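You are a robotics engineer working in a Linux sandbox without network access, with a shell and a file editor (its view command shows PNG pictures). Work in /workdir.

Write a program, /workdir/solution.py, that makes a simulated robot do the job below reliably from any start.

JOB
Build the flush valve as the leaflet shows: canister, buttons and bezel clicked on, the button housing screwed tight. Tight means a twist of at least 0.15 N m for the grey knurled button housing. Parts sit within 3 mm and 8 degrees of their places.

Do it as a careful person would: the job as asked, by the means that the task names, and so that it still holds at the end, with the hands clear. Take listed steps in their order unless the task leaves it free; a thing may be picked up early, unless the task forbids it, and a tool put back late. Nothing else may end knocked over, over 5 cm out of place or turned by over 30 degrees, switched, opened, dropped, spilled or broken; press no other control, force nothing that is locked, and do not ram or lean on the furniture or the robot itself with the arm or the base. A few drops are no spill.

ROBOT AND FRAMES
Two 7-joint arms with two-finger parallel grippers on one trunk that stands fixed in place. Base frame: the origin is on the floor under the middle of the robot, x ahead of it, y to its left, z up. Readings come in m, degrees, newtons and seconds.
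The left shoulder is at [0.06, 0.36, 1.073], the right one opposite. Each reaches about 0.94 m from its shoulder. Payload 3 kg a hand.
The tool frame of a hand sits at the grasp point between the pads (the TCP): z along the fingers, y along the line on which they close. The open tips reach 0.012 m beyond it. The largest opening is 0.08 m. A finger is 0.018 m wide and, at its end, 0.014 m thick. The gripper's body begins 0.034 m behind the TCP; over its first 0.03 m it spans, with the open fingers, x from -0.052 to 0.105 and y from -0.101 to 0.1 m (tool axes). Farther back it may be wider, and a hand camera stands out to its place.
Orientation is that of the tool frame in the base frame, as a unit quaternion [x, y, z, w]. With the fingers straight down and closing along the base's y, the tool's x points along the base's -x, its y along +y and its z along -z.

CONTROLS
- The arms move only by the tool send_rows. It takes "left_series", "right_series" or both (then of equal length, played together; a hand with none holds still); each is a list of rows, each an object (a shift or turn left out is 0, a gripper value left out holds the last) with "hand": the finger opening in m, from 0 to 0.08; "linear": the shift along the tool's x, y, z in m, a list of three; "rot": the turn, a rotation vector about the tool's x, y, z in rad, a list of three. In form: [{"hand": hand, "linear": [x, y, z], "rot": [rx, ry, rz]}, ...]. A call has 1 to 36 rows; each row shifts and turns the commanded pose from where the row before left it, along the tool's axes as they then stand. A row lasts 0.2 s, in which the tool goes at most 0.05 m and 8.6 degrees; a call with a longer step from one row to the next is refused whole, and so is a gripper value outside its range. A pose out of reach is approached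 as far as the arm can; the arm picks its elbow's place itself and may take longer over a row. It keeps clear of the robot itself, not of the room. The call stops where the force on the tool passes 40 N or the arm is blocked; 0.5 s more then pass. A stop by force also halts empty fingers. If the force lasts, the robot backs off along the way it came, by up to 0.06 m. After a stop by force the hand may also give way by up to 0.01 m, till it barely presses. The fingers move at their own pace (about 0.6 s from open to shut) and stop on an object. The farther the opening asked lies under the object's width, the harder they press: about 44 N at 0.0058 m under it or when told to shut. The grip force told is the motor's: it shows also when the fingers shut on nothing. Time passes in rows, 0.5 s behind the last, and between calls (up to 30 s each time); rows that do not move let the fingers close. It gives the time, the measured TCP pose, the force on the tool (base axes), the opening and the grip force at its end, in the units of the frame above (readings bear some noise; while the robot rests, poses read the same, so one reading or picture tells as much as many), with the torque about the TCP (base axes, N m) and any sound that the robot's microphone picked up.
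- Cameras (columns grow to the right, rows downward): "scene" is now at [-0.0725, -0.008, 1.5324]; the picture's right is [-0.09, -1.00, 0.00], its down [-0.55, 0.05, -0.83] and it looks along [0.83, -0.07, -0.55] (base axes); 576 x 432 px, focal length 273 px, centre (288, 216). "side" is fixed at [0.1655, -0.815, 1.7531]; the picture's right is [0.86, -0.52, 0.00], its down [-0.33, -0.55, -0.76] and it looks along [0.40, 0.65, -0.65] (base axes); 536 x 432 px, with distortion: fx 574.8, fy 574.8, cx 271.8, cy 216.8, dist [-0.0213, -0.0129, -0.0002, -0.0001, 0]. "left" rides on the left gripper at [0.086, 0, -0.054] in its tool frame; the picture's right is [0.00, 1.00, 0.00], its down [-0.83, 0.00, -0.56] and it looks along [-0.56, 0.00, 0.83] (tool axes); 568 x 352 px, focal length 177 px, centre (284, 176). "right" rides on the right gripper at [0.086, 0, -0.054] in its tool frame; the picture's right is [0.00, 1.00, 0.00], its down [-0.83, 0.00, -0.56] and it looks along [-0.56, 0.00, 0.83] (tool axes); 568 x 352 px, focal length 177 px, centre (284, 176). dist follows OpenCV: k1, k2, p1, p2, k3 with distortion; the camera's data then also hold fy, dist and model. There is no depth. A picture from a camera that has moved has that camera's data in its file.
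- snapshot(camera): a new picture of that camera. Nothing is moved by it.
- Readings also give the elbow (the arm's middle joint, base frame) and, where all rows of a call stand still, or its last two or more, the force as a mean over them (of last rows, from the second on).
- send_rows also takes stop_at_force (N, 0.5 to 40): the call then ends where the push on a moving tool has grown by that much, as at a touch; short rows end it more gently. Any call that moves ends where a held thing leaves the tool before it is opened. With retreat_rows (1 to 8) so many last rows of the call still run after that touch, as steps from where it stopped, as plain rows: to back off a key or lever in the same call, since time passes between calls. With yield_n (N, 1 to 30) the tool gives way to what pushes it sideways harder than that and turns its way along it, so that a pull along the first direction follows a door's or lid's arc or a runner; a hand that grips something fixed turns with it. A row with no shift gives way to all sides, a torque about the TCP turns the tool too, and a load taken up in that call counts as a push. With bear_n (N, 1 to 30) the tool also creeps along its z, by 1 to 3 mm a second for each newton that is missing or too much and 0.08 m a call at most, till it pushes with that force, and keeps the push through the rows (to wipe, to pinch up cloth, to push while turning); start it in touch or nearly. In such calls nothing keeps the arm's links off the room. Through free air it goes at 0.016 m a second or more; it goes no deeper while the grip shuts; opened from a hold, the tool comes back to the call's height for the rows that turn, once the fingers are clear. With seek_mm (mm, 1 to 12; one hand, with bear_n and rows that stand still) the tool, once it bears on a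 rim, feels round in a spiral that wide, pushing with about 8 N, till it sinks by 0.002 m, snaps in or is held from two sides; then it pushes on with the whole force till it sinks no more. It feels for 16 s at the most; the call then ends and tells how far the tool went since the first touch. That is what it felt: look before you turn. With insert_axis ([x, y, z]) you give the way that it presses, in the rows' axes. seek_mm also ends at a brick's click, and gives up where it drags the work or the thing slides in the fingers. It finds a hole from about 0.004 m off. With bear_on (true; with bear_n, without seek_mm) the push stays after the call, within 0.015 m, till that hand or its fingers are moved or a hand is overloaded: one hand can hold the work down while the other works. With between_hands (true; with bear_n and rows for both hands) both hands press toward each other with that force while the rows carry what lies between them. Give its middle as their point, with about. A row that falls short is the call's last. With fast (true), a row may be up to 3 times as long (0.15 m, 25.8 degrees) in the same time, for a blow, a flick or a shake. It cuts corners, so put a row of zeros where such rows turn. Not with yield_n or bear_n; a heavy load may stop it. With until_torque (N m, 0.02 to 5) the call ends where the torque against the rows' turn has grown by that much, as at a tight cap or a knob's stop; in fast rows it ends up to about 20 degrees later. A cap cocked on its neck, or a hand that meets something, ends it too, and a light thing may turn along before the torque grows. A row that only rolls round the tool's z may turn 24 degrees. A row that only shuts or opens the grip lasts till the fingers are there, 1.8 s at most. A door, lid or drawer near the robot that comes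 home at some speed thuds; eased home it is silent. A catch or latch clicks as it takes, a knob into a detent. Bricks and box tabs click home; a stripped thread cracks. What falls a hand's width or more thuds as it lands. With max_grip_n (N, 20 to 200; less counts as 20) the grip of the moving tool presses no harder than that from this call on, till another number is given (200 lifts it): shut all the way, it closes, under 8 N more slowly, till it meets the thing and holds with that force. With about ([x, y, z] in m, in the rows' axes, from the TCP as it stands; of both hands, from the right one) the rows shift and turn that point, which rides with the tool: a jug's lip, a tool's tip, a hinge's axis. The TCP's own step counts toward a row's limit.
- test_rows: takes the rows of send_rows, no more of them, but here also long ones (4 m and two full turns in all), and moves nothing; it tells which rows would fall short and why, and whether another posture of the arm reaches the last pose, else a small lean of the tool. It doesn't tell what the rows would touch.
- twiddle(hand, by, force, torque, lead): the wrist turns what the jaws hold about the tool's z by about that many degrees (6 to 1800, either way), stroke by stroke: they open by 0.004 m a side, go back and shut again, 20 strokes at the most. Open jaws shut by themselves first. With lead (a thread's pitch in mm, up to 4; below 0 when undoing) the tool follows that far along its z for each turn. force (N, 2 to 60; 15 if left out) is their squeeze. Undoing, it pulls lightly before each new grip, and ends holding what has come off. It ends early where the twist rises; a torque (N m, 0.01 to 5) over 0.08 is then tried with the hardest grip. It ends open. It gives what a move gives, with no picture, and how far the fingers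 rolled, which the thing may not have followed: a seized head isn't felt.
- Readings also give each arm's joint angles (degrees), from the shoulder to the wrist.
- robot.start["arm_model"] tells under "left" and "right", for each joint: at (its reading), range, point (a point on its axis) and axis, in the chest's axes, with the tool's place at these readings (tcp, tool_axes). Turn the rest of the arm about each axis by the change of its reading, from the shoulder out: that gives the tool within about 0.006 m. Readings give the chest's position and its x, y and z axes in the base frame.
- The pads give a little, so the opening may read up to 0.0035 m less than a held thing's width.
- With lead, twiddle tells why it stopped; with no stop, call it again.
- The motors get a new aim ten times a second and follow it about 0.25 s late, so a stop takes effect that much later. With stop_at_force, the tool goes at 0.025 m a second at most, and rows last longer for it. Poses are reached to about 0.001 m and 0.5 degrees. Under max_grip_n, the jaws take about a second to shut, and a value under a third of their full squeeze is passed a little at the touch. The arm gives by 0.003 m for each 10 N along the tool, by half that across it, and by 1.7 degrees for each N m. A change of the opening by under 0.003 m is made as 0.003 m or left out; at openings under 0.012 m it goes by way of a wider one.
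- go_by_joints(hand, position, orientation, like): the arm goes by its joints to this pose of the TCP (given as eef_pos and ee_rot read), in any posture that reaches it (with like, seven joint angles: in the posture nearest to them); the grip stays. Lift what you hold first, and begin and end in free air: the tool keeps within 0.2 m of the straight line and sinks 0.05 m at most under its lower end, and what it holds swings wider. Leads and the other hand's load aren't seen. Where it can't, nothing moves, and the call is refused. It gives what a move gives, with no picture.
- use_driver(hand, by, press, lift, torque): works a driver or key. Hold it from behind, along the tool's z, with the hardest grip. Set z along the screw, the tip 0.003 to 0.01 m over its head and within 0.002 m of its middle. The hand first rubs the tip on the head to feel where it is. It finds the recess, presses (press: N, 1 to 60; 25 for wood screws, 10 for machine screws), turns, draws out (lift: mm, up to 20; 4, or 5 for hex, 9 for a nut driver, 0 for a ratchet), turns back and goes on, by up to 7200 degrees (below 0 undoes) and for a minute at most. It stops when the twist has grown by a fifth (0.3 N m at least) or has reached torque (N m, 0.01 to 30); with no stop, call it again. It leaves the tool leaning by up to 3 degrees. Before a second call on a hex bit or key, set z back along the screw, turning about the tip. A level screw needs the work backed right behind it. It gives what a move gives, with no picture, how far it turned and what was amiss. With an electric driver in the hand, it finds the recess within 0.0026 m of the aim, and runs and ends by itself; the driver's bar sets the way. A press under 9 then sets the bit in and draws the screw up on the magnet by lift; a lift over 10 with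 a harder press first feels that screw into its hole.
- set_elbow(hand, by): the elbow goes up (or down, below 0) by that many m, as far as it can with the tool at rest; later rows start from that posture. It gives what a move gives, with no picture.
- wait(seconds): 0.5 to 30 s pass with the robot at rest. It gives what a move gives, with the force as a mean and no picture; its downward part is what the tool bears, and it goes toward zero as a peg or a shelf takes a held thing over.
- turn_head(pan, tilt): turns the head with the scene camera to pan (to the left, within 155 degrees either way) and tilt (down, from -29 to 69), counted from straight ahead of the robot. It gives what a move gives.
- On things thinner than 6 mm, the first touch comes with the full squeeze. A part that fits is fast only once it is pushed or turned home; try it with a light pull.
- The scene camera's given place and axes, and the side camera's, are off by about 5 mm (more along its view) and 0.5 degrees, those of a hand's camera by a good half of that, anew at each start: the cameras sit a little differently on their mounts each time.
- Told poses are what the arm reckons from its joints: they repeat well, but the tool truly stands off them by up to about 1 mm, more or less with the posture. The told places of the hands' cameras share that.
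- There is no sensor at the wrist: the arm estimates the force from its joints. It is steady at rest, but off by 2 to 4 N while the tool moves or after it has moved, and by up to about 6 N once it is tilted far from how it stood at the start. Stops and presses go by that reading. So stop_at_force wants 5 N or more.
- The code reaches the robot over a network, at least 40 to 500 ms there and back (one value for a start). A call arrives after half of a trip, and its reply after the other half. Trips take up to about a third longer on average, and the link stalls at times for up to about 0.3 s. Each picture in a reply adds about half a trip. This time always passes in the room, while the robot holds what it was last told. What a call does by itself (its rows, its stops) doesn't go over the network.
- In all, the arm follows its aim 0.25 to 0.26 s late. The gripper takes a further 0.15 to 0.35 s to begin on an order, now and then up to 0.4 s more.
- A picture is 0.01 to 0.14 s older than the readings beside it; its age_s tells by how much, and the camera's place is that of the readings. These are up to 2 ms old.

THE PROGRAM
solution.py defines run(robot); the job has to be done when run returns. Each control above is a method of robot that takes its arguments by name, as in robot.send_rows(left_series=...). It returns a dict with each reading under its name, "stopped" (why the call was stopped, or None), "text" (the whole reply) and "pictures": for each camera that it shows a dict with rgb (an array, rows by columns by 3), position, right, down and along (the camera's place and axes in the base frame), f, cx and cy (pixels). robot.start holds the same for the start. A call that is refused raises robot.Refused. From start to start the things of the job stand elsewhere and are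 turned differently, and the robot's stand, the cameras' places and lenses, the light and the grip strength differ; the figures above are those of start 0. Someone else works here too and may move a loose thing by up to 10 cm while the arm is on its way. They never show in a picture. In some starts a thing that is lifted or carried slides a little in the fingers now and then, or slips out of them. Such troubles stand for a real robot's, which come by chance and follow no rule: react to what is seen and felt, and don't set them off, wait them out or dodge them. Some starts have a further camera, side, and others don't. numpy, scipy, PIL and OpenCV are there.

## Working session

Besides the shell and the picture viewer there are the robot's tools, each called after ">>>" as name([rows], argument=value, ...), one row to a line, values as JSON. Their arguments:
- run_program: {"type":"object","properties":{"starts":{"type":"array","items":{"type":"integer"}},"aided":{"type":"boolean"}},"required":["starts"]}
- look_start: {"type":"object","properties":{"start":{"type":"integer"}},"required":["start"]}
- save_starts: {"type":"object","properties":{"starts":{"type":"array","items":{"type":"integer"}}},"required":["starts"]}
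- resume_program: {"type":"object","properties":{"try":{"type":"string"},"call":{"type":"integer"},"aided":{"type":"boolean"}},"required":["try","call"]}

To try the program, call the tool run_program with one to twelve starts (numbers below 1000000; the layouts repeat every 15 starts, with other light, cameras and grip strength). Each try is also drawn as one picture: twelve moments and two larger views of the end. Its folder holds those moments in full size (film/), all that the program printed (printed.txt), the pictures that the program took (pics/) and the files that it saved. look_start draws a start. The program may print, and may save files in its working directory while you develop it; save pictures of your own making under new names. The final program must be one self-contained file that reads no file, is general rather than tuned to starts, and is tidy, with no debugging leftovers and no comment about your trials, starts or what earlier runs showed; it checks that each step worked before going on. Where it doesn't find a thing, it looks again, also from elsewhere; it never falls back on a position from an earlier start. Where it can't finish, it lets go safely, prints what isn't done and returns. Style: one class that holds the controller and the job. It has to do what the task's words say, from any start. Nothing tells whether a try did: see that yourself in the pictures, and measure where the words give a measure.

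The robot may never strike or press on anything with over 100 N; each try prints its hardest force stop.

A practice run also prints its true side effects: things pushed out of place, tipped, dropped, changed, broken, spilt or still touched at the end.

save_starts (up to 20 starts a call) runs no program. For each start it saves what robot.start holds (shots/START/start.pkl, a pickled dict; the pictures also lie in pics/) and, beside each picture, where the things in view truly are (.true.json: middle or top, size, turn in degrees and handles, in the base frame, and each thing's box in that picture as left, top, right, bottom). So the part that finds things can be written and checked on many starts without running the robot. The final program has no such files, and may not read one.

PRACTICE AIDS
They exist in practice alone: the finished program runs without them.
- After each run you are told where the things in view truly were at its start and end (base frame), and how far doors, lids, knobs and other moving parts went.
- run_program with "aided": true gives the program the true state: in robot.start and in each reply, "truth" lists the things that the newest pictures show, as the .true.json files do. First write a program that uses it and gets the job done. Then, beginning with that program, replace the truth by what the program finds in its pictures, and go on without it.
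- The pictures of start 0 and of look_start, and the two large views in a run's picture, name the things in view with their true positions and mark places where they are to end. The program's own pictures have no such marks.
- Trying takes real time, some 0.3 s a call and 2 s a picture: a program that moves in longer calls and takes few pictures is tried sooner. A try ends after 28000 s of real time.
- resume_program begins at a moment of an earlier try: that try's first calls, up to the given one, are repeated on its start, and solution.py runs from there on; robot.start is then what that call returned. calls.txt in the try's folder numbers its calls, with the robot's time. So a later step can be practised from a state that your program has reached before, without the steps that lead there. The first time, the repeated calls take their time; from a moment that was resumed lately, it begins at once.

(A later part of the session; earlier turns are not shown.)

>>> run_program(starts=[132,133,134,136,139,140], aided=true)

```text
start 132: the program ran to its end; ended at 615 s after 271 calls; force stops 0; side effects: none; picture: runs/020_start132/film.png
truly, at the start (base frame, m): valve seat middle [0.702, 0.007, 0.782], turned -123.0 degrees; red seal washer middle [0.813, -0.242, 0.761], turned -71.0 degrees; black piston tube middle [0.835, 0.076, 0.792], turned -89.0 degrees; yellow float middle [0.722, 0.171, 0.756], turned -104.0 degrees; steel weight ring middle [0.623, 0.134, 0.745], turned -68.0 degrees; white overflow pipe middle [0.857, -0.374, 0.81], turned -71.0 degrees; orange pipe brace middle [0.797, 0.3, 0.745], turned -97.0 degrees; blue push rod middle [0.83, -0.294, 0.763], turned -71.0 degrees; green push rod middle [0.843, -0.332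, 0.763], turned -71.0 degrees; blue valve canister middle [0.931, 0.239, 0.796], turned -93.0 degrees; grey knurled button housing middle [0.586, 0.283, 0.76], turned -105.0 degrees; large flush button middle [0.837, -0.116, 0.749], turned -105.0 degrees; small flush button middle [0.657, -0.216, 0.749], turned -99.0 degrees; chrome button bezel middle [0.588, -0.24, 0.756], turned -127.0 degrees; valve parts board middle [0.835, -0.308, 0.755], turned -71.0 degrees
truly, at the end (base frame, m): valve seat middle [0.702, 0.007, 0.782], turned -123.0 degrees; red seal washer middle [0.711, 0.02, 0.779], turned -32.0 degrees; black piston tube middle [0.71, 0.02, 0.834], turned 97.0 degrees; yellow float middle [0.711, 0.02, 0.802], turned -142.0 degrees; steel weight ring middle [0.71, 0.02, 0.823], turned -77.0 degrees; white overflow pipe middle [0.857, -0.374, 0.81], turned -72.0 degrees; orange pipe brace middle [0.797, 0.3, 0.745], turned -97.0 degrees; blue valve canister middle [0.903, 0.128, 0.769], turned -15.0 degrees; grey knurled button housing middle [0.586, 0.283, 0.76], turned -105.0 degrees; large flush button middle [0.837, -0.116, 0.749], turned -105.0 degrees; small flush button middle [0.657, -0.216, 0.749], turned -99.0 degrees; chrome button bezel middle [0.588, -0.24, 0.756], turned -127.0 degrees; leaflet middle [1.031, -0.102, 0.873], turned -85.0 degrees; valve parts board middle [0.835, -0.308, 0.755], turned -72.0 degrees
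tube: the tube was let fall
tube: the left arm stopped: it fell short
tube: the left arm stopped: it fell short
tube: the left arm stopped: it fell short
float: the float is not where it was
canister: the canister was let fall
canister: no arm can take the canister where it is
canister: no arm can take the canister where it is
canister: no arm can take the canister where it is
canister: no arm can take the canister where it is
canister: no arm can take the canister where it is
canister: no arm can take the canister where it is
canister: no arm can take the canister where it is
persist
    raise Trouble(f'giving up on the {name}')
<run_path>.Trouble: giving up on the canister

start 133: the program ran to its end; ended at 825 s after 414 calls; force stops 0; side effects: none; picture: runs/020_start133/film.png
truly, at the start (base frame, m): valve seat middle [0.722, 0.007, 0.782], turned -61.0 degrees; red seal washer middle [0.783, -0.207, 0.761], turned -62.0 degrees; black piston tube middle [0.807, 0.218, 0.792], turned -91.0 degrees; yellow float middle [0.74, 0.163, 0.756], turned -81.0 degrees; steel weight ring middle [0.594, 0.104, 0.745], turned -124.0 degrees; white overflow pipe middle [0.848, -0.331, 0.81], turned -62.0 degrees; orange pipe brace middle [0.71, 0.298, 0.745], turned -94.0 degrees; blue push rod middle [0.808, -0.256, 0.763], turned -62.0 degrees; green push rod middle [0.827, -0.292, 0.763], turned -62.0 degrees; blue valve canister middle [0.815, 0.297, 0.796], turned -106.0 degrees; grey knurled button housing middle [0.64, 0.238, 0.76], turned -94.0 degrees; large flush button middle [0.692, -0.134, 0.749], turned -72.0 degrees; small flush button middle [0.781, -0.131, 0.749], turned -83.0 degrees; chrome button bezel middle [0.635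, -0.267, 0.756], turned -117.0 degrees; valve parts board middle [0.815, -0.269, 0.755], turned -62.0 degrees
truly, at the end (base frame, m): valve seat middle [0.721, 0.008, 0.782], turned -62.0 degrees; red seal washer middle [0.714, 0.022, 0.779], turned -4.0 degrees; black piston tube middle [0.736, 0.203, 0.792], turned -80.0 degrees; yellow float middle [0.713, 0.022, 0.798], turned -3.0 degrees; steel weight ring middle [0.713, 0.023, 0.819], turned -100.0 degrees; white overflow pipe middle [0.741, -0.03, 0.824], turned 46.0 degrees; orange pipe brace middle [0.728, -0.004, 0.866], turned 118.0 degrees; blue push rod middle [0.808, -0.256, 0.763], turned -62.0 degrees; green push rod middle [0.827, -0.292, 0.763], turned -62.0 degrees; blue valve canister middle [0.714, 0.021, 0.832], turned -131.0 degrees; grey knurled button housing middle [0.643, 0.236, 0.767], turned 157.0 degrees; large flush button middle [0.692, -0.134, 0.749], turned -72.0 degrees; small flush button middle [0.781, -0.131, 0.749], turned -83.0 degrees; chrome button bezel middle [0.635, -0.267, 0.756], turned -117.0 degrees; valve parts board middle [0.815, -0.269, 0.755], turned -62.0 degrees; leaflet middle [1.046, 0.031, 0.873], turned -97.0 degrees
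tube: the tube was let fall
tube: the tube is not to be found
housing: the housing was let fall
housing: no arm can take the housing where it is
housing: no arm can take the housing where it is
housing: no arm can take the housing where it is
housing: no arm can take the housing where it is
housing: no arm can take the housing where it is
housing: no arm can take the housing where it is
housing: no arm can take the housing where it is
 persist
    raise Trouble(f'giving up on the {name}')
<run_path>.Trouble: giving up on the housing

start 134: the program ran to its end; ended at 1409 s after 727 calls; force stops 0; side effects: flushv head on the floor; picture: runs/020_start134/film.png
truly, at the start (base frame, m): valve seat middle [0.74, -0.047, 0.782], turned -101.0 degrees; red seal washer middle [0.799, -0.198, 0.761], turned -75.0 degrees; black piston tube middle [0.887, 0.116, 0.792], turned -83.0 degrees; yellow float middle [0.787, 0.071, 0.756], turned -73.0 degrees; steel weight ring middle [0.676, 0.08, 0.745], turned -92.0 degrees; white overflow pipe middle [0.835, -0.333, 0.81], turned -75.0 degrees; orange pipe brace middle [0.743, 0.352, 0.745], turned -93.0 degrees; blue push rod middle [0.813, -0.251, 0.763], turned -75.0 degrees; green push rod middle [0.823, -0.29, 0.763], turned -75.0 degrees; blue valve canister middle [0.856, 0.264, 0.796], turned -72.0 degrees; grey knurled button housing middle [0.587, 0.25, 0.76], turned -106.0 degrees; large flush button middle [0.593, -0.117, 0.749], turned -105.0 degrees; small flush button middle [0.714, -0.264, 0.749], turned -58.0 degrees; chrome button bezel middle [0.639, -0.26, 0.756], turned -114.0 degrees; valve parts board middle [0.817, -0.266, 0.755], turned -75.0 degrees
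truly, at the end (base frame, m): valve seat middle [0.747, -0.023, 0.782], turned -98.0 degrees; red seal washer middle [0.749, -0.008, 0.779], turned -95.0 degrees; black piston tube middle [0.918, 0.2, 0.757], turned 88.0 degrees; yellow float middle [0.748, -0.007, 0.798], turned -12.0 degrees; steel weight ring middle [0.747, -0.008, 0.819], turned -92.0 degrees; white overflow pipe middle [0.741, -0.066, 0.824], turned 8.0 degrees; orange pipe brace middle [0.745, -0.037, 0.866], turned 82.0 degrees; blue push rod middle [0.813, -0.251, 0.763], turned -75.0 degrees; green push rod middle [0.823, -0.29, 0.763], turned -75.0 degrees; blue valve canister middle [0.749, -0.008, 0.832], turned -89.0 degrees; grey knurled button housing middle [0.684, 0.123, 0.027], turned 92.0 degrees; large flush button middle [0.593, -0.117, 0.749], turned -105.0 degrees; small flush button middle [0.714, -0.264, 0.749], turned -58.0 degrees; chrome button bezel middle [0.639, -0.26, 0.756], turned -114.0 degrees; valve parts board middle [0.817, -0.266, 0.755], turned -75.0 degrees
washer: the seat has been moved
tube: the tube was let fall
tube: the tube is not to be found
canister: the canister was let fall
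housing: the housing was let fall
housing: the housing is not to be found
housing: the housing is not to be found
housing: the housing is not to be found
housing: the housing is not to be found
housing: the housing is not to be found
housing: the housing is not to be found
housing: no arm can take the housing where it is
 persist
    raise Trouble(f'giving up on the {name}')
<run_path>.Trouble: giving up on the housing

start 136: the program ran to its end; ended at 438 s after 221 calls; force stops 1, the hardest at 41 N; side effects: flushv seal is still touched; picture: runs/020_start136/film.png
truly, at the start (base frame, m): valve seat middle [0.749, -0.016, 0.782], turned -57.0 degrees; red seal washer middle [0.801, -0.245, 0.761], turned -94.0 degrees; black piston tube middle [0.932, 0.15, 0.792], turned -123.0 degrees; yellow float middle [0.712, 0.119, 0.756], turned -93.0 degrees; steel weight ring middle [0.624, 0.054, 0.745], turned -52.0 degrees; white overflow pipe middle [0.792, -0.385, 0.81], turned -94.0 degrees; orange pipe brace middle [0.724, 0.266, 0.745], turned -121.0 degrees; blue push rod middle [0.798, -0.3, 0.763], turned -94.0 degrees; green push rod middle [0.795, -0.34, 0.763], turned -94.0 degrees; blue valve canister middle [0.827, 0.283, 0.796], turned -67.0 degrees; grey knurled button housing middle [0.581, 0.314, 0.76], turned -75.0 degrees; large flush button middle [0.834, -0.134, 0.749], turned -76.0 degrees; small flush button middle [0.673, -0.238, 0.749], turned -90.0 degrees; chrome button bezel middle [0.586, -0.119, 0.756], turned -84.0 degrees
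truly, at the end (base frame, m): valve seat middle [0.749, -0.016, 0.782], turned -57.0 degrees; red seal washer middle [0.789, -0.111, 0.743], turned -47.0 degrees; black piston tube middle [0.932, 0.15, 0.792], turned -123.0 degrees; yellow float middle [0.712, 0.119, 0.756], turned -93.0 degrees; steel weight ring middle [0.624, 0.054, 0.745], turned -52.0 degrees; white overflow pipe middle [0.782, -0.312, 0.81], turned -97.0 degrees; orange pipe brace middle [0.724, 0.266, 0.745], turned -121.0 degrees; blue push rod middle [0.79, -0.228, 0.763], turned -87.0 degrees; green push rod middle [0.786, -0.268, 0.763], turned -83.0 degrees; blue valve canister middle [0.827, 0.283, 0.796], turned -67.0 degrees; grey knurled button housing middle [0.581, 0.314, 0.76], turned -75.0 degrees; large flush button middle [0.834, -0.134, 0.749], turned -76.0 degrees; small flush button middle [0.673, -0.238, 0.749], turned -90.0 degrees; chrome button bezel middle [0.586, -0.119, 0.756], turned -84.0 degrees; valve parts board middle [0.788, -0.243, 0.755], turned -96.0 degrees; leaflet middle [0.987, -0.127, 0.873], turned -90.0 degrees
washer: the washer is not where it was
washer: the washer slipped out of the fingers
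washer: the fingers did not shut on the washer
washer: the fingers did not shut on the washer
washer: the fingers did not shut on the washer
washer: the fingers did not shut on the washer
washer: the fingers did not shut on the washer
washer: the fingers did not shut on the washer
n persist
    raise Trouble(f'giving up on the {name}')
<run_path>.Trouble: giving up on the washer

start 139: the program ran to its end; ended at 355 s after 164 calls; force stops 0; side effects: none; picture: runs/020_start139/film.png
truly, at the start (base frame, m): valve seat middle [0.721, -0.014, 0.782], turned -102.0 degrees; red seal washer middle [0.837, -0.17, 0.761], turned -82.0 degrees; black piston tube middle [0.836, 0.088, 0.792], turned -70.0 degrees; yellow float middle [0.706, 0.166, 0.756], turned -118.0 degrees; steel weight ring middle [0.601, 0.076, 0.745], turned -98.0 degrees; white overflow pipe middle [0.857, -0.309, 0.81], turned -82.0 degrees; orange pipe brace middle [0.722, 0.295, 0.745], turned -85.0 degrees; blue push rod middle [0.845, -0.224, 0.763], turned -82.0 degrees; green push rod middle [0.851, -0.264, 0.763], turned -82.0 degrees; blue valve canister middle [0.823, 0.274, 0.796], turned -73.0 degrees; grey knurled button housing middle [0.616, 0.282, 0.76], turned -108.0 degrees; large flush button middle [0.586, -0.122, 0.749], turned -54.0 degrees; small flush button middle [0.815, -0.107, 0.749], turned -57.0 degrees; chrome button bezel middle [0.614, -0.26, 0.756], turned -110.0 degrees; valve parts board middle [0.847, -0.239, 0.755], turned -82.0 degrees
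truly, at the end (base frame, m): valve seat middle [0.721, -0.014, 0.782], turned -102.0 degrees; red seal washer middle [0.724, 0.0, 0.779], turned -54.0 degrees; black piston tube middle [0.794, -0.023, 0.757], turned 148.0 degrees; yellow float middle [0.706, 0.166, 0.756], turned -118.0 degrees; steel weight ring middle [0.601, 0.076, 0.745], turned -98.0 degrees; white overflow pipe middle [0.857, -0.309, 0.81], turned -82.0 degrees; orange pipe brace middle [0.722, 0.295, 0.745], turned -85.0 degrees; blue valve canister middle [0.823, 0.274, 0.796], turned -73.0 degrees; grey knurled button housing middle [0.616, 0.282, 0.76], turned -108.0 degrees; large flush button middle [0.586, -0.122, 0.749], turned -54.0 degrees; small flush button middle [0.815, -0.107, 0.749], turned -57.0 degrees; chrome button bezel middle [0.614, -0.26, 0.756], turned -110.0 degrees; valve parts board middle [0.847, -0.239, 0.755], turned -82.0 degrees; leaflet middle [1.051, -0.078, 0.873], turned -76.0 degrees
tube: the tube was let fall
tube: the fingers did not shut on the tube
tube: the tube is not where it was
tube: no arm can take the tube where it is
tube: the tube has been moved
tube: the tube is not where it was
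tube: the tube is not where it was
tube: the tube is not where it was
 in persist
    raise Trouble(f'giving up on the {name}')
<run_path>.Trouble: giving up on the tube

start 140: the program ran to its end; ended at 692 s after 289 calls; force stops 0; side effects: none; picture: runs/020_start140/film.png
truly, at the start (base frame, m): valve seat middle [0.751, 0.03, 0.782], turned -125.0 degrees; red seal washer middle [0.837, -0.105, 0.761], turned -103.0 degrees; black piston tube middle [0.857, 0.207, 0.792], turned -86.0 degrees; yellow float middle [0.748, 0.169, 0.756], turned -82.0 degrees; steel weight ring middle [0.621, 0.128, 0.745], turned -101.0 degrees; white overflow pipe middle [0.805, -0.241, 0.81], turned -103.0 degrees; orange pipe brace middle [0.762, 0.34, 0.745], turned -63.0 degrees; blue push rod middle [0.824, -0.159, 0.763], turned -103.0 degrees; green push rod middle [0.815, -0.198, 0.763], turned -103.0 degrees; blue valve canister middle [0.932, 0.164, 0.796], turned -99.0 degrees; grey knurled button housing middle [0.612, 0.246, 0.76], turned -63.0 degrees; large flush button middle [0.623, -0.056, 0.749], turned -108.0 degrees; small flush button middle [0.735, -0.13, 0.749], turned -75.0 degrees; chrome button bezel middle [0.576, -0.127, 0.756], turned -91.0 degrees; valve parts board middle [0.821, -0.173, 0.755], turned -103.0 degrees
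truly, at the end (base frame, m): valve seat middle [0.722, 0.012, 0.782], turned -130.0 degrees; red seal washer middle [0.732, 0.023, 0.779], turned -99.0 degrees; black piston tube middle [0.731, 0.024, 0.834], turned -108.0 degrees; yellow float middle [0.61, 0.04, 0.761], turned 105.0 degrees; steel weight ring middle [0.621, 0.128, 0.745], turned -101.0 degrees; white overflow pipe middle [0.805, -0.241, 0.81], turned -103.0 degrees; orange pipe brace middle [0.762, 0.34, 0.745], turned -63.0 degrees; blue push rod middle [0.824, -0.159, 0.763], turned -103.0 degrees; green push rod middle [0.815, -0.198, 0.763], turned -103.0 degrees; blue valve canister middle [0.932, 0.164, 0.796], turned -99.0 degrees; grey knurled button housing middle [0.612, 0.246, 0.76], turned -63.0 degrees; large flush button middle [0.623, -0.056, 0.749], turned -108.0 degrees; small flush button middle [0.735, -0.13, 0.749], turned -75.0 degrees; chrome button bezel middle [0.576, -0.127, 0.756], turned -91.0 degrees; valve parts board middle [0.821, -0.173, 0.755], turned -103.0 degrees
float: the float was let fall
float: the left arm stopped: it fell short
float: the left arm stopped: it fell short
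float: the left arm stopped: it fell short
float: the left arm stopped: it fell short
float: the left arm stopped: it fell short
float: the left arm stopped: it fell short
float: the float is not where it was
in persist
    raise Trouble(f'giving up on the {name}')
<run_path>.Trouble: giving up on the float
```

```bash
cd /workdir && ls && wc -l src/*.py && cat mk.sh && cat src/a_head.py
```

```text
__pycache__
base.py
e1.py
e2.py
e3.py
e4.py
kin.py
lay.py
leaflets.pkl
m1.py
m2.py
meas.py
mk.sh
mont.py
o1.py
o2.py
o3.py
o4.py
o5.py
o6.py
o7.py
off.py
pics
runs
shots
sm.py
solution.py
src
src_v1
start0
val5.pkl
  337 src/a_head.py
  295 src/b_robot.py
  195 src/b_search.py
  477 src/c_job.py
   72 src/dev.py
    8 src/x1.py
   11 src/x2.py
   12 src/x3.py
   24 src/x4.py
    9 src/x5.py
 1440 total
#!/bin/bash
# mk.sh xfile [state.pkl]
cd /workdir/src; cat [a-c]_*.py dev.py > ../solution.py
if [ -n "$2" ]; then echo "BLOB='$(base64 -w0 /workdir/$2)'" >> ../solution.py; fi
cat $1.py >> ../solution.py; python -m py_compile ../solution.py
"""Builds the dual flush valve of the leaflet with two arms and their hand cameras."""
from collections import namedtuple
from itertools import product
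from types import SimpleNamespace

import cv2
import numpy as np
from scipy.spatial.transform import Rotation

MM = 0.001
TABLE = 0.74
UP = np.array([0.0, 0.0, 1.0])
HANDS = ('left', 'right')

# The robot. SENSE is the sign of the last joint's turn when the hand turns left.
SHOULDER = {'left': np.array([0.06, 0.36, 1.073]), 'right': np.array([0.06, -0.36, 1.073])}
SENSE = {'left': 1, 'right': -1}
ARM_SPAN, WRIST_BACK, WRIST_SIDE = 0.719, 0.207, 0.088
FINGERS_DOWN = np.diag([-1.0, 1.0, -1.0])
CAMERA_PLACE = np.array([0.086, 0.0, -0.054])
CAMERA_AXES = Rotation.from_matrix([[0, -0.8274, -0.5616], [1, 0, 0], [0, -0.5616, 0.8274]]).as_matrix()

# Parts as upright cylinders in mm: x, y, radius (below 0: a bore), foot, top, and the edges
# that show well in a picture (t: top rim, b: bottom rim, s: the two sides).
SHAPES = {
    'seat': [(0, 0, 46.3, 0, 11.5, 't'), (0, 0, 31.2, 11, 35.3, 'ts'), (0, 0, 7.9, 35, 83, 'ts'),
             (0, 0, 6.1, 83, 84.8, 't'), (58, 0, 19, 0, 50.7, 'ts'), (58, 0, -15.6, 20, 50.7, 't')],
    'washer': [(0, 0, 23, 0, 6, 'tb'), (0, 0, -9, 0, 6, 't')],
    'tube': [(0, 0, 23.3, 0, 3.5, 'tb'), (0, 0, 11.3, 3.5, 104, 'ts'), (0, 0, -9, 0, 104, '')],
    'float': [(0, 0, 22.5, 0, 31.5, 'tsb'), (0, 0, -12.4, 0, 31.5, 't')],
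    'ring': [(0, 0, 18.8, 0, 9.5, 't'), (0, 0, -12.8, 0, 9.5, 't')],
    'canister': [(0, 0, 28.8, 0, 85, 'tsb'), (0, 0, 16.5, 85, 111.5, 'ts'), (0, 0, -12.3, 0, 111.5, 't')],
    'pipe': [(0, 0, 15, 0, 125, 'tsb'), (0, 0, -11.5, 0, 125, 't')],
    'brace': [(-29, 0, 22.6, 0, 10, 't'), (29, 0, 22.6, 0, 10, 't'), (-15, 0, 22.5, 0, 10, ''),
              (0, 0, 22.5, 0, 10, ''), (15, 0, 22.5, 0, 10, ''), (-29, 0, -16.9, 0, 10, 't'),
              (29, 0, -16.9, 0, 10, 't')],
    'housing': [(0, 0, 27.4, 0, 24, 'sb'), (0, 0, 24, 24, 40, 'ts'), (-9.5, 0, -6.8, 25, 40, 't'),
                (13.5, 0, -5.3, 25, 40, 't')],
    'green rod': [(0, 0, 4.7, 0, 30, 'ts')],
    'blue rod': [(0, 0, 6.2, 0, 30, 'ts')],
    'small button': [(0, 0, 8.0, 0, 17.3, 't'), (0, 0, 3, 17, 18, 't')],
    'large button': [(0, 0, 11.4, 0, 17.3, 't'), (0, 0, 4.5, 17, 18, 't')],
    'bezel': [(0, 0, 27.2, 0, 33, 't'), (-9.5, 0, -12.3, 0, 33, 't'), (13.5, 0, -9, 0, 33, 't')],
    'board': [(x, 0, 30, 0, 8, '') for x in range(-75, 76, 25)]
             + [(-70, 0, 6, 8, 28, ''), (-15, 0, 10, 8, 18, ''), (25, 0, 8, 8, 18, ''), (70, 0, 11, 8, 35, '')],
}
CYLINDERS = {name: np.array([c[:5] for c in shape], float) * MM for name, shape in SHAPES.items()}

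# Colours against the table's: the logs of red over green, of blue over green and of the brightness.
COLOURS = {
    'seat': (-0.07, 0.11, 0.1), 'washer': (1.43, -0.16, -1.3), 'tube': (-0.05, 0.11, -1.5),
    'float': (0.03, -1.36, -0.25), 'ring': (-0.07, 0.12, -0.1), 'canister': (-0.75, 0.85, -1.05),
    'pipe': (-0.06, 0.11, 0.1), 'brace': (0.59, -0.85, -0.55), 'housing': (-0.1, 0.19, 0.05),
    'green rod': (-0.85, -0.7, -1.2), 'blue rod': (-0.65, 0.85, -1.05), 'small button': (-0.09, 0.1, -0.1),
    'large button': (-0.08, 0.16, 0.0), 'bezel': (-0.08, 0.11, -0.3),
}
# The parts that come on the board: how far along it, and how high they stand (mm).
ON_BOARD = {'washer': (-70, 18), 'blue rod': (-15, 8), 'green rod': (25, 8), 'pipe': (70, 8)}
CELL = 0.002
HALF = {'left': (0.75, 0.19), 'right': (0.75, -0.19)}

# The steps of the leaflet, in mm, N and degrees. mate: the part that takes it; place: its foot on that
# part; entry: how far above that place it first meets something; width, grip: the pads' distance and
# least height on it; floor: how far the fingertips may go down; push: the force for threading it on;
# click: the force that clicks it home; symmetry: the turn after which it fits again (0: any).
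Step = namedtuple('Step', 'mate place entry width grip floor push click symmetry')
STEPS = {
    'seat': Step(None, (0, 0, 0), 0, 16, 74, 36, 8, 0, 360),
    'washer': Step('seat', (0, 0, 36), 49, 46, 5, -10, 6, 0, 0),
    'tube': Step('seat', (0, 0, 42), 43, 22.6, 92, 0, 10, 0, 0),
    'float': Step('tube', (0, 0, 4), 100, 44.8, 25, 0, 8, 0, 0),
    'ring': Step('tube', (0, 0, 36), 68, 37.2, 0, 0, 7, 0, 0),
    'canister': Step('tube', (0, 0, -6), 110, 33, 102, 85, 12, 28, 0),
    'pipe': Step('seat', (58, 0, 22), 28, 30, 114, 0, 12, 0, 0),
    'brace': Step('canister', (29, 0, 85), 27, 45, 0, 0, 8, 0, 180),
    'housing': Step('canister', (0, 0, 101), 11, 48, 0, 23, 10, 0, 360),
    'green rod': Step('housing', (13.5, 0, 24), 16, 9.5, 29, 0, 8, 0, 0),
    'blue rod': Step('housing', (-9.5, 0, 24), 16, 12.5, 29, 0, 8, 0, 0),
    'small button': Step('housing', (13.5, 0, 45), 9, 16.5, 0, 0, 11, 14, 0),
    'large button': Step('housing', (-9.5, 0, 45), 9, 24, 0, 0, 11, 14, 0),
    'bezel': Step('housing', (0, 0, 24.5), 38.5, 54.5, 24, 0, 9, 18, 360),
}
PLAY = 0.012
THREAD_TURN, TIGHT = 750, 0.26
NUDGES = [r * MM * np.array([np.cos(a), np.sin(a), 0]) for r, count in ((0, 1), (0.7, 4), (1.4, 6))
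          for a in np.arange(count) * 2 * np.pi / count + r]


def pose(p, R=None):
    """The 4 x 4 matrix of a place and a turn."""
    T = np.eye(4)
    T[:3, 3] = p
    if R is not None:
        T[:3, :3] = R
    return T


def apply(T, points):
    return np.asarray(points) @ T[:3, :3].T + T[:3, 3]


def invert(T):
    return pose(-T[:3, :3].T @ T[:3, 3], T[:3, :3].T)


def shifted(T, by):
    return pose(T[:3, 3] + by, T[:3, :3])


def turn(rotvec):
    return Rotation.from_rotvec(rotvec).as_matrix()


def yawed(degrees):
    return turn(UP * np.radians(degrees))


def yaw_of(T):
    return np.degrees(np.arctan2(T[1, 0], T[0, 0]))


def tilt_of(T):
    return np.degrees(np.arccos(np.clip(T[2, 2], -1, 1)))


def heading_along(T):
    """Where the top end of a lying part points."""
    return np.degrees(np.arctan2(T[1, 2], T[0, 2]))


def toppled(T):
    return tilt_of(T) > 45


def difference(A, B):
    """How far two poses are apart, a radian counting as 0.1 m."""
    return np.linalg.norm((A - B)[:3, 3]) + 0.1 * Rotation.from_matrix(A[:3, :3] @ B[:3, :3].T).magnitude()


def wrap(degrees, period=360):
    return (degrees + period / 2) % period - period / 2


def hand_axes(heading, pitch=0.0):
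    """Fingers down, the camera looking along the heading, the tips leaning that way by pitch."""
    return yawed(heading) @ turn([0, -np.radians(pitch), 0]) @ FINGERS_DOWN


def bearing(hand, p):
    return np.degrees(np.arctan2(p[1] - SHOULDER[hand][1], p[0] - SHOULDER[hand][0]))


def wrist_roll(hand, T):
    """About what the last joint reads at this tool pose."""
    heading = np.degrees(np.arctan2(-T[0, 1], T[1, 1]))
    return wrap(SENSE[hand] * (heading - bearing(hand, T[:3, 3])) + 45) - 45


def heading_of(hand, T):
    """The hand's heading, counted the way round that the last joint permits."""
    return bearing(hand, T[:3, 3]) + SENSE[hand] * wrist_roll(hand, T)


def wrist_centre(hand, T):
    back = (SHOULDER[hand] - T[:3, 3]) * [1, 1, 0]
    back -= (back @ T[:3, 2]) * T[:3, 2]
    return T[:3, 3] - WRIST_BACK * T[:3, 2] + WRIST_SIDE * back / np.linalg.norm(back)


def spare_reach(hand, T):
    """How much the arm could still stretch at this tool pose."""
    return ARM_SPAN - np.linalg.norm(wrist_centre(hand, T) - SHOULDER[hand])


def grid(xs, ys, zs):
    return np.stack(np.meshgrid(xs, ys, zs), -1).reshape(-1, 3)


def table_cells(middle, depth, width):
    """A map of points on the table, reaching that far from the middle along x and y."""
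    xs, ys = middle[0] + np.arange(-depth, depth, CELL), middle[1] + np.arange(-width, width, CELL)
    return grid(xs, ys, [TABLE]).reshape(len(ys), len(xs), 3)


def gripper_points(opening):
    """Points on the fingers, the body and the camera, in the tool frame."""
    finger = np.vstack([grid([-9, -3, 3, 9], [0, 7, 14], [12, 3, -6]),
                        grid([-10.5, 0, 10.5], [2, 11, 20], [-15]),
                        grid([-10.5, 0, 10.5], [2, 14, 26], [-26])]) * MM + [0, opening / 2, 0]
    body = np.vstack([grid(np.linspace(-52, 36, 9), np.linspace(-101, 101, 19), [-34]),
                      grid([-52, 36], np.linspace(-101, 101, 11), [-55, -80, -105]),
                      grid(np.linspace(47, 105, 6), np.linspace(-30, 30, 6), [-34]),
                      grid([105], np.linspace(-30, 30, 5), [-50, -65, -80]),
                      grid([-60, 60], [-45, 0, 45], [-130, -170, -210])]) * MM
    return np.vstack([finger, finger * [1, -1, 1], body])


def inside_gripper(points, opening):
    x, y, z = np.abs(points[..., 0]), np.abs(points[..., 1]) - opening / 2, points[..., 2]
    finger = (x < 0.0115) & (z < 0.0135) & (y > -0.002) & (y < 0.016 + 0.3 * (0.012 - z))
    return finger | ((z < -0.032) & (x < 0.03))


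def middle_of(name, T):
    return apply(T, UP * height_of(name) / 2)


def lying_pose(name, p, heading):
    """A part that lies on its side with its middle over p, its top end pointing along the heading."""
    foot, stem = CYLINDERS[name][0, 2], STEPS[name].width * MM / 2
    dip = np.arctan2(foot - stem, height_of(name)) if name == 'tube' else 0.0
    R = yawed(heading) @ turn([0, np.pi / 2 + dip, 0])
    return pose(p - R[:, 2] * [1, 1, 0] * height_of(name) / 2 + UP * foot * np.cos(dip), R)


def apart(name, T, things):
    """Whether a part could be there without overlapping any of the things."""
    p = middle_of(name, T)[:2]
    return all(np.linalg.norm(middle_of(other, W)[:2] - p) > 0.8 * (CYLINDERS[name][0, 2] + CYLINDERS[other][0, 2])
               and np.linalg.norm(apply(W, CYLINDERS[other][:, :3] * [1, 1, 0])[:, :2] - p, axis=1).min() > 0.015
               for other, W in things.items() if other not in (name, 'board'))


def touches(name, points, margin):
    """Whether any of the points, given in the part's frame, comes within the margin of its outside."""
    return any(np.any((np.hypot(points[:, 0] - x, points[:, 1] - y) < r + margin)
                      & (points[:, 2] > foot - margin) & (points[:, 2] < top + margin))
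               for x, y, r, foot, top in CYLINDERS[name])


def inside_part(name, points):
    """Which points, given in the part's frame, lie in its material."""
    solid = np.zeros(points.shape[:-1], bool)
    for x, y, r, foot, top in CYLINDERS[name]:
        within = (points[..., 0] - x) ** 2 + (points[..., 1] - y) ** 2 < (r - 0.15 * MM) ** 2
        slack = 0.05 * MM if r < 0 else -0.05 * MM
        within &= (points[..., 2] > foot - abs(slack)) & (points[..., 2] < top + slack)
        solid = solid | within if r > 0 else solid & ~within
    return solid


def height_of(name):
    return CYLINDERS[name][:, 4].max()


def radius_of(name):
    c = CYLINDERS[name]
    return (np.hypot(c[:, 0], c[:, 1]) + c[:, 2]).max()


def hull_points(name):
    """Points on the rims of a part, in its frame."""
    a = np.radians(np.arange(0, 360, 30))
    return np.vstack([np.c_[x + r * np.cos(a), y + r * np.sin(a), np.full(12, z)]
                      for x, y, r, foot, top in CYLINDERS[name] if r > 0 for z in (foot, top)])


def core_points(name):
    """Points spread through the upper half of a part's material, in its frame."""
    across = np.linspace(-1, 1, 25) * radius_of(name)
    points = grid(across, across, np.linspace(0.5, 0.95, 4) * height_of(name))
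    points = points[inside_part(name, points)]
    return points[np.linspace(0, len(points) - 1, 80).astype(int)]


def outline(name, eye, lying):
    """Points and tangents of a part's edges as seen from eye, all in the part's frame."""
    points, tangents, outside = [], [], []
    for (x, y, r, foot, top), (*_, edges) in zip(CYLINDERS[name], SHAPES[name]):
        edges = 'tbs' if lying and r > 0 else edges
        count = int(np.clip(abs(r) / MM * 3.5, 20, 64))
        a = (np.arange(count) + 0.3) * 2 * np.pi / count
        rings = [(a, np.full(count, z), dz) for z, dz, e in ((foot, 1, 'b'), (top, -1, 't')) if e in edges]
        away = np.hypot(eye[0] - x, eye[1] - y)
        if 's' in edges and away > 1.05 * r:
            z = np.linspace(foot, top, int(np.clip((top - foot) / MM / 2, 8, 30)) + 2)[1:-1]
            toward = np.arctan2(eye[1] - y, eye[0] - x)
            rings += [(np.full(len(z), toward + side * np.arccos(r / away)), z, 0) for side in (-1, 1)]
        for a, z, dz in rings:
            radial = np.c_[np.cos(a), np.sin(a), 0 * a]
            points.append(np.c_[x + 0 * z, y + 0 * z, z] + abs(r) * radial)
            tangents.append(np.cross(UP, radial) if dz else np.tile(UP, (len(z), 1)))
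            outside.append(points[-1] + (np.sign(r) * radial + dz * UP) * 0.3 * MM)
    real = ~inside_part(name, np.vstack(outside))
    return np.vstack(points)[real], np.vstack(tangents)[real]


def edge_offsets(image, pixels, normals, window):
    """How far along each normal the best edge within the window lies, and its contrast."""
    s = np.arange(-window - 1, window + 1.01, 0.25)
    along = normals[:, ::-1] * [1, -1]
    profile = 0
    for side in (-1, 0, 1):
        at = (pixels[:, None] + normals[:, None] * s[:, None] + side * along[:, None]).astype(np.float32)
        profile = profile + cv2.remap(image, at[..., 0], at[..., 1], cv2.INTER_CUBIC) / 3
    slope, s = np.linalg.norm(profile[:, 4:] - profile[:, :-4], axis=2), s[2:-2]
    peaks = slope[:, 1:-1] * ((slope[:, 1:-1] >= slope[:, :-2]) & (slope[:, 1:-1] > slope[:, 2:]))
    i = np.arange(len(pixels))
    j = (np.sqrt(peaks) * np.exp(-(s[1:-1] / window) ** 2)).argmax(1) + 1
    a, b, c = slope[i, j - 1], slope[i, j], slope[i, j + 1]
    return s[j] + np.clip(0.125 * (a - c) / np.minimum(a - 2 * b + c, -1e-6), -0.25, 0.25), peaks[i, j - 1]


def edge_strength(image):
    """Near 1 on a clear edge and near 0 on a plain surface."""
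    slope = sum(cv2.Sobel(image, -1, *order) ** 2 for order in ((1, 0), (0, 1))).sum(2) / 64
    return slope / (slope + 36)


def ring_support(field, radius):
    """For each cell of an edge field: how well edges follow a circle round it, and how much of that is seen."""
    cells = int(radius / CELL) + 3
    x, y = np.meshgrid(*[np.arange(-cells, cells + 1)] * 2)
    ring = np.exp(-(np.hypot(x, y) - radius / CELL) ** 2)
    angle = 2 * np.arctan2(y, x)
    cosine, sine, seen = (cv2.filter2D(layer, -1, np.float32(ring * wave / ring.sum()))
                          for layer, wave in zip(field, (np.cos(angle), np.sin(angle), 1)))
    return cosine + sine, seen


def side_view(name, heading):
    """A filter for the outline of a lying part from above: positive on its ends, negative on its sides."""
    cells = int(np.hypot(height_of(name) / 2, radius_of(name)) / CELL) + 4
    x, y = np.meshgrid(*[np.arange(-cells, cells + 1) * CELL] * 2)
    along, across = np.moveaxis(np.stack([x, y], -1) @ yawed(heading)[:2, :2], -1, 0)
    along, across, lines = along + height_of(name) / 2, np.abs(across), 0
    for _, _, r, foot, top in CYLINDERS[name][CYLINDERS[name][:, 2] > 0]:
        lines = lines - np.exp(-((across - 1.06 * r) / (CELL + 0.05 * r)) ** 2) * ((along > foot) & (along < top))
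        lines = lines + sum(np.exp(-((along - end) / (CELL + 0.1 * r)) ** 2) for end in (foot, top)) * (across < r) / 2
    return np.float32(lines / np.abs(lines).sum())


def peaks_of(scores, count):
    """The best local peaks in a stack of score maps, as (score, layer, row, column)."""
    best = cv2.GaussianBlur(scores.max(0), (0, 0), 1)
    cells = np.argwhere((best == cv2.dilate(best, np.ones((7, 7)))) & (best > 0.1))
    return sorted(((best[i, j], scores[:, i, j].argmax(), i, j) for i, j in cells), reverse=True)[:count]
```

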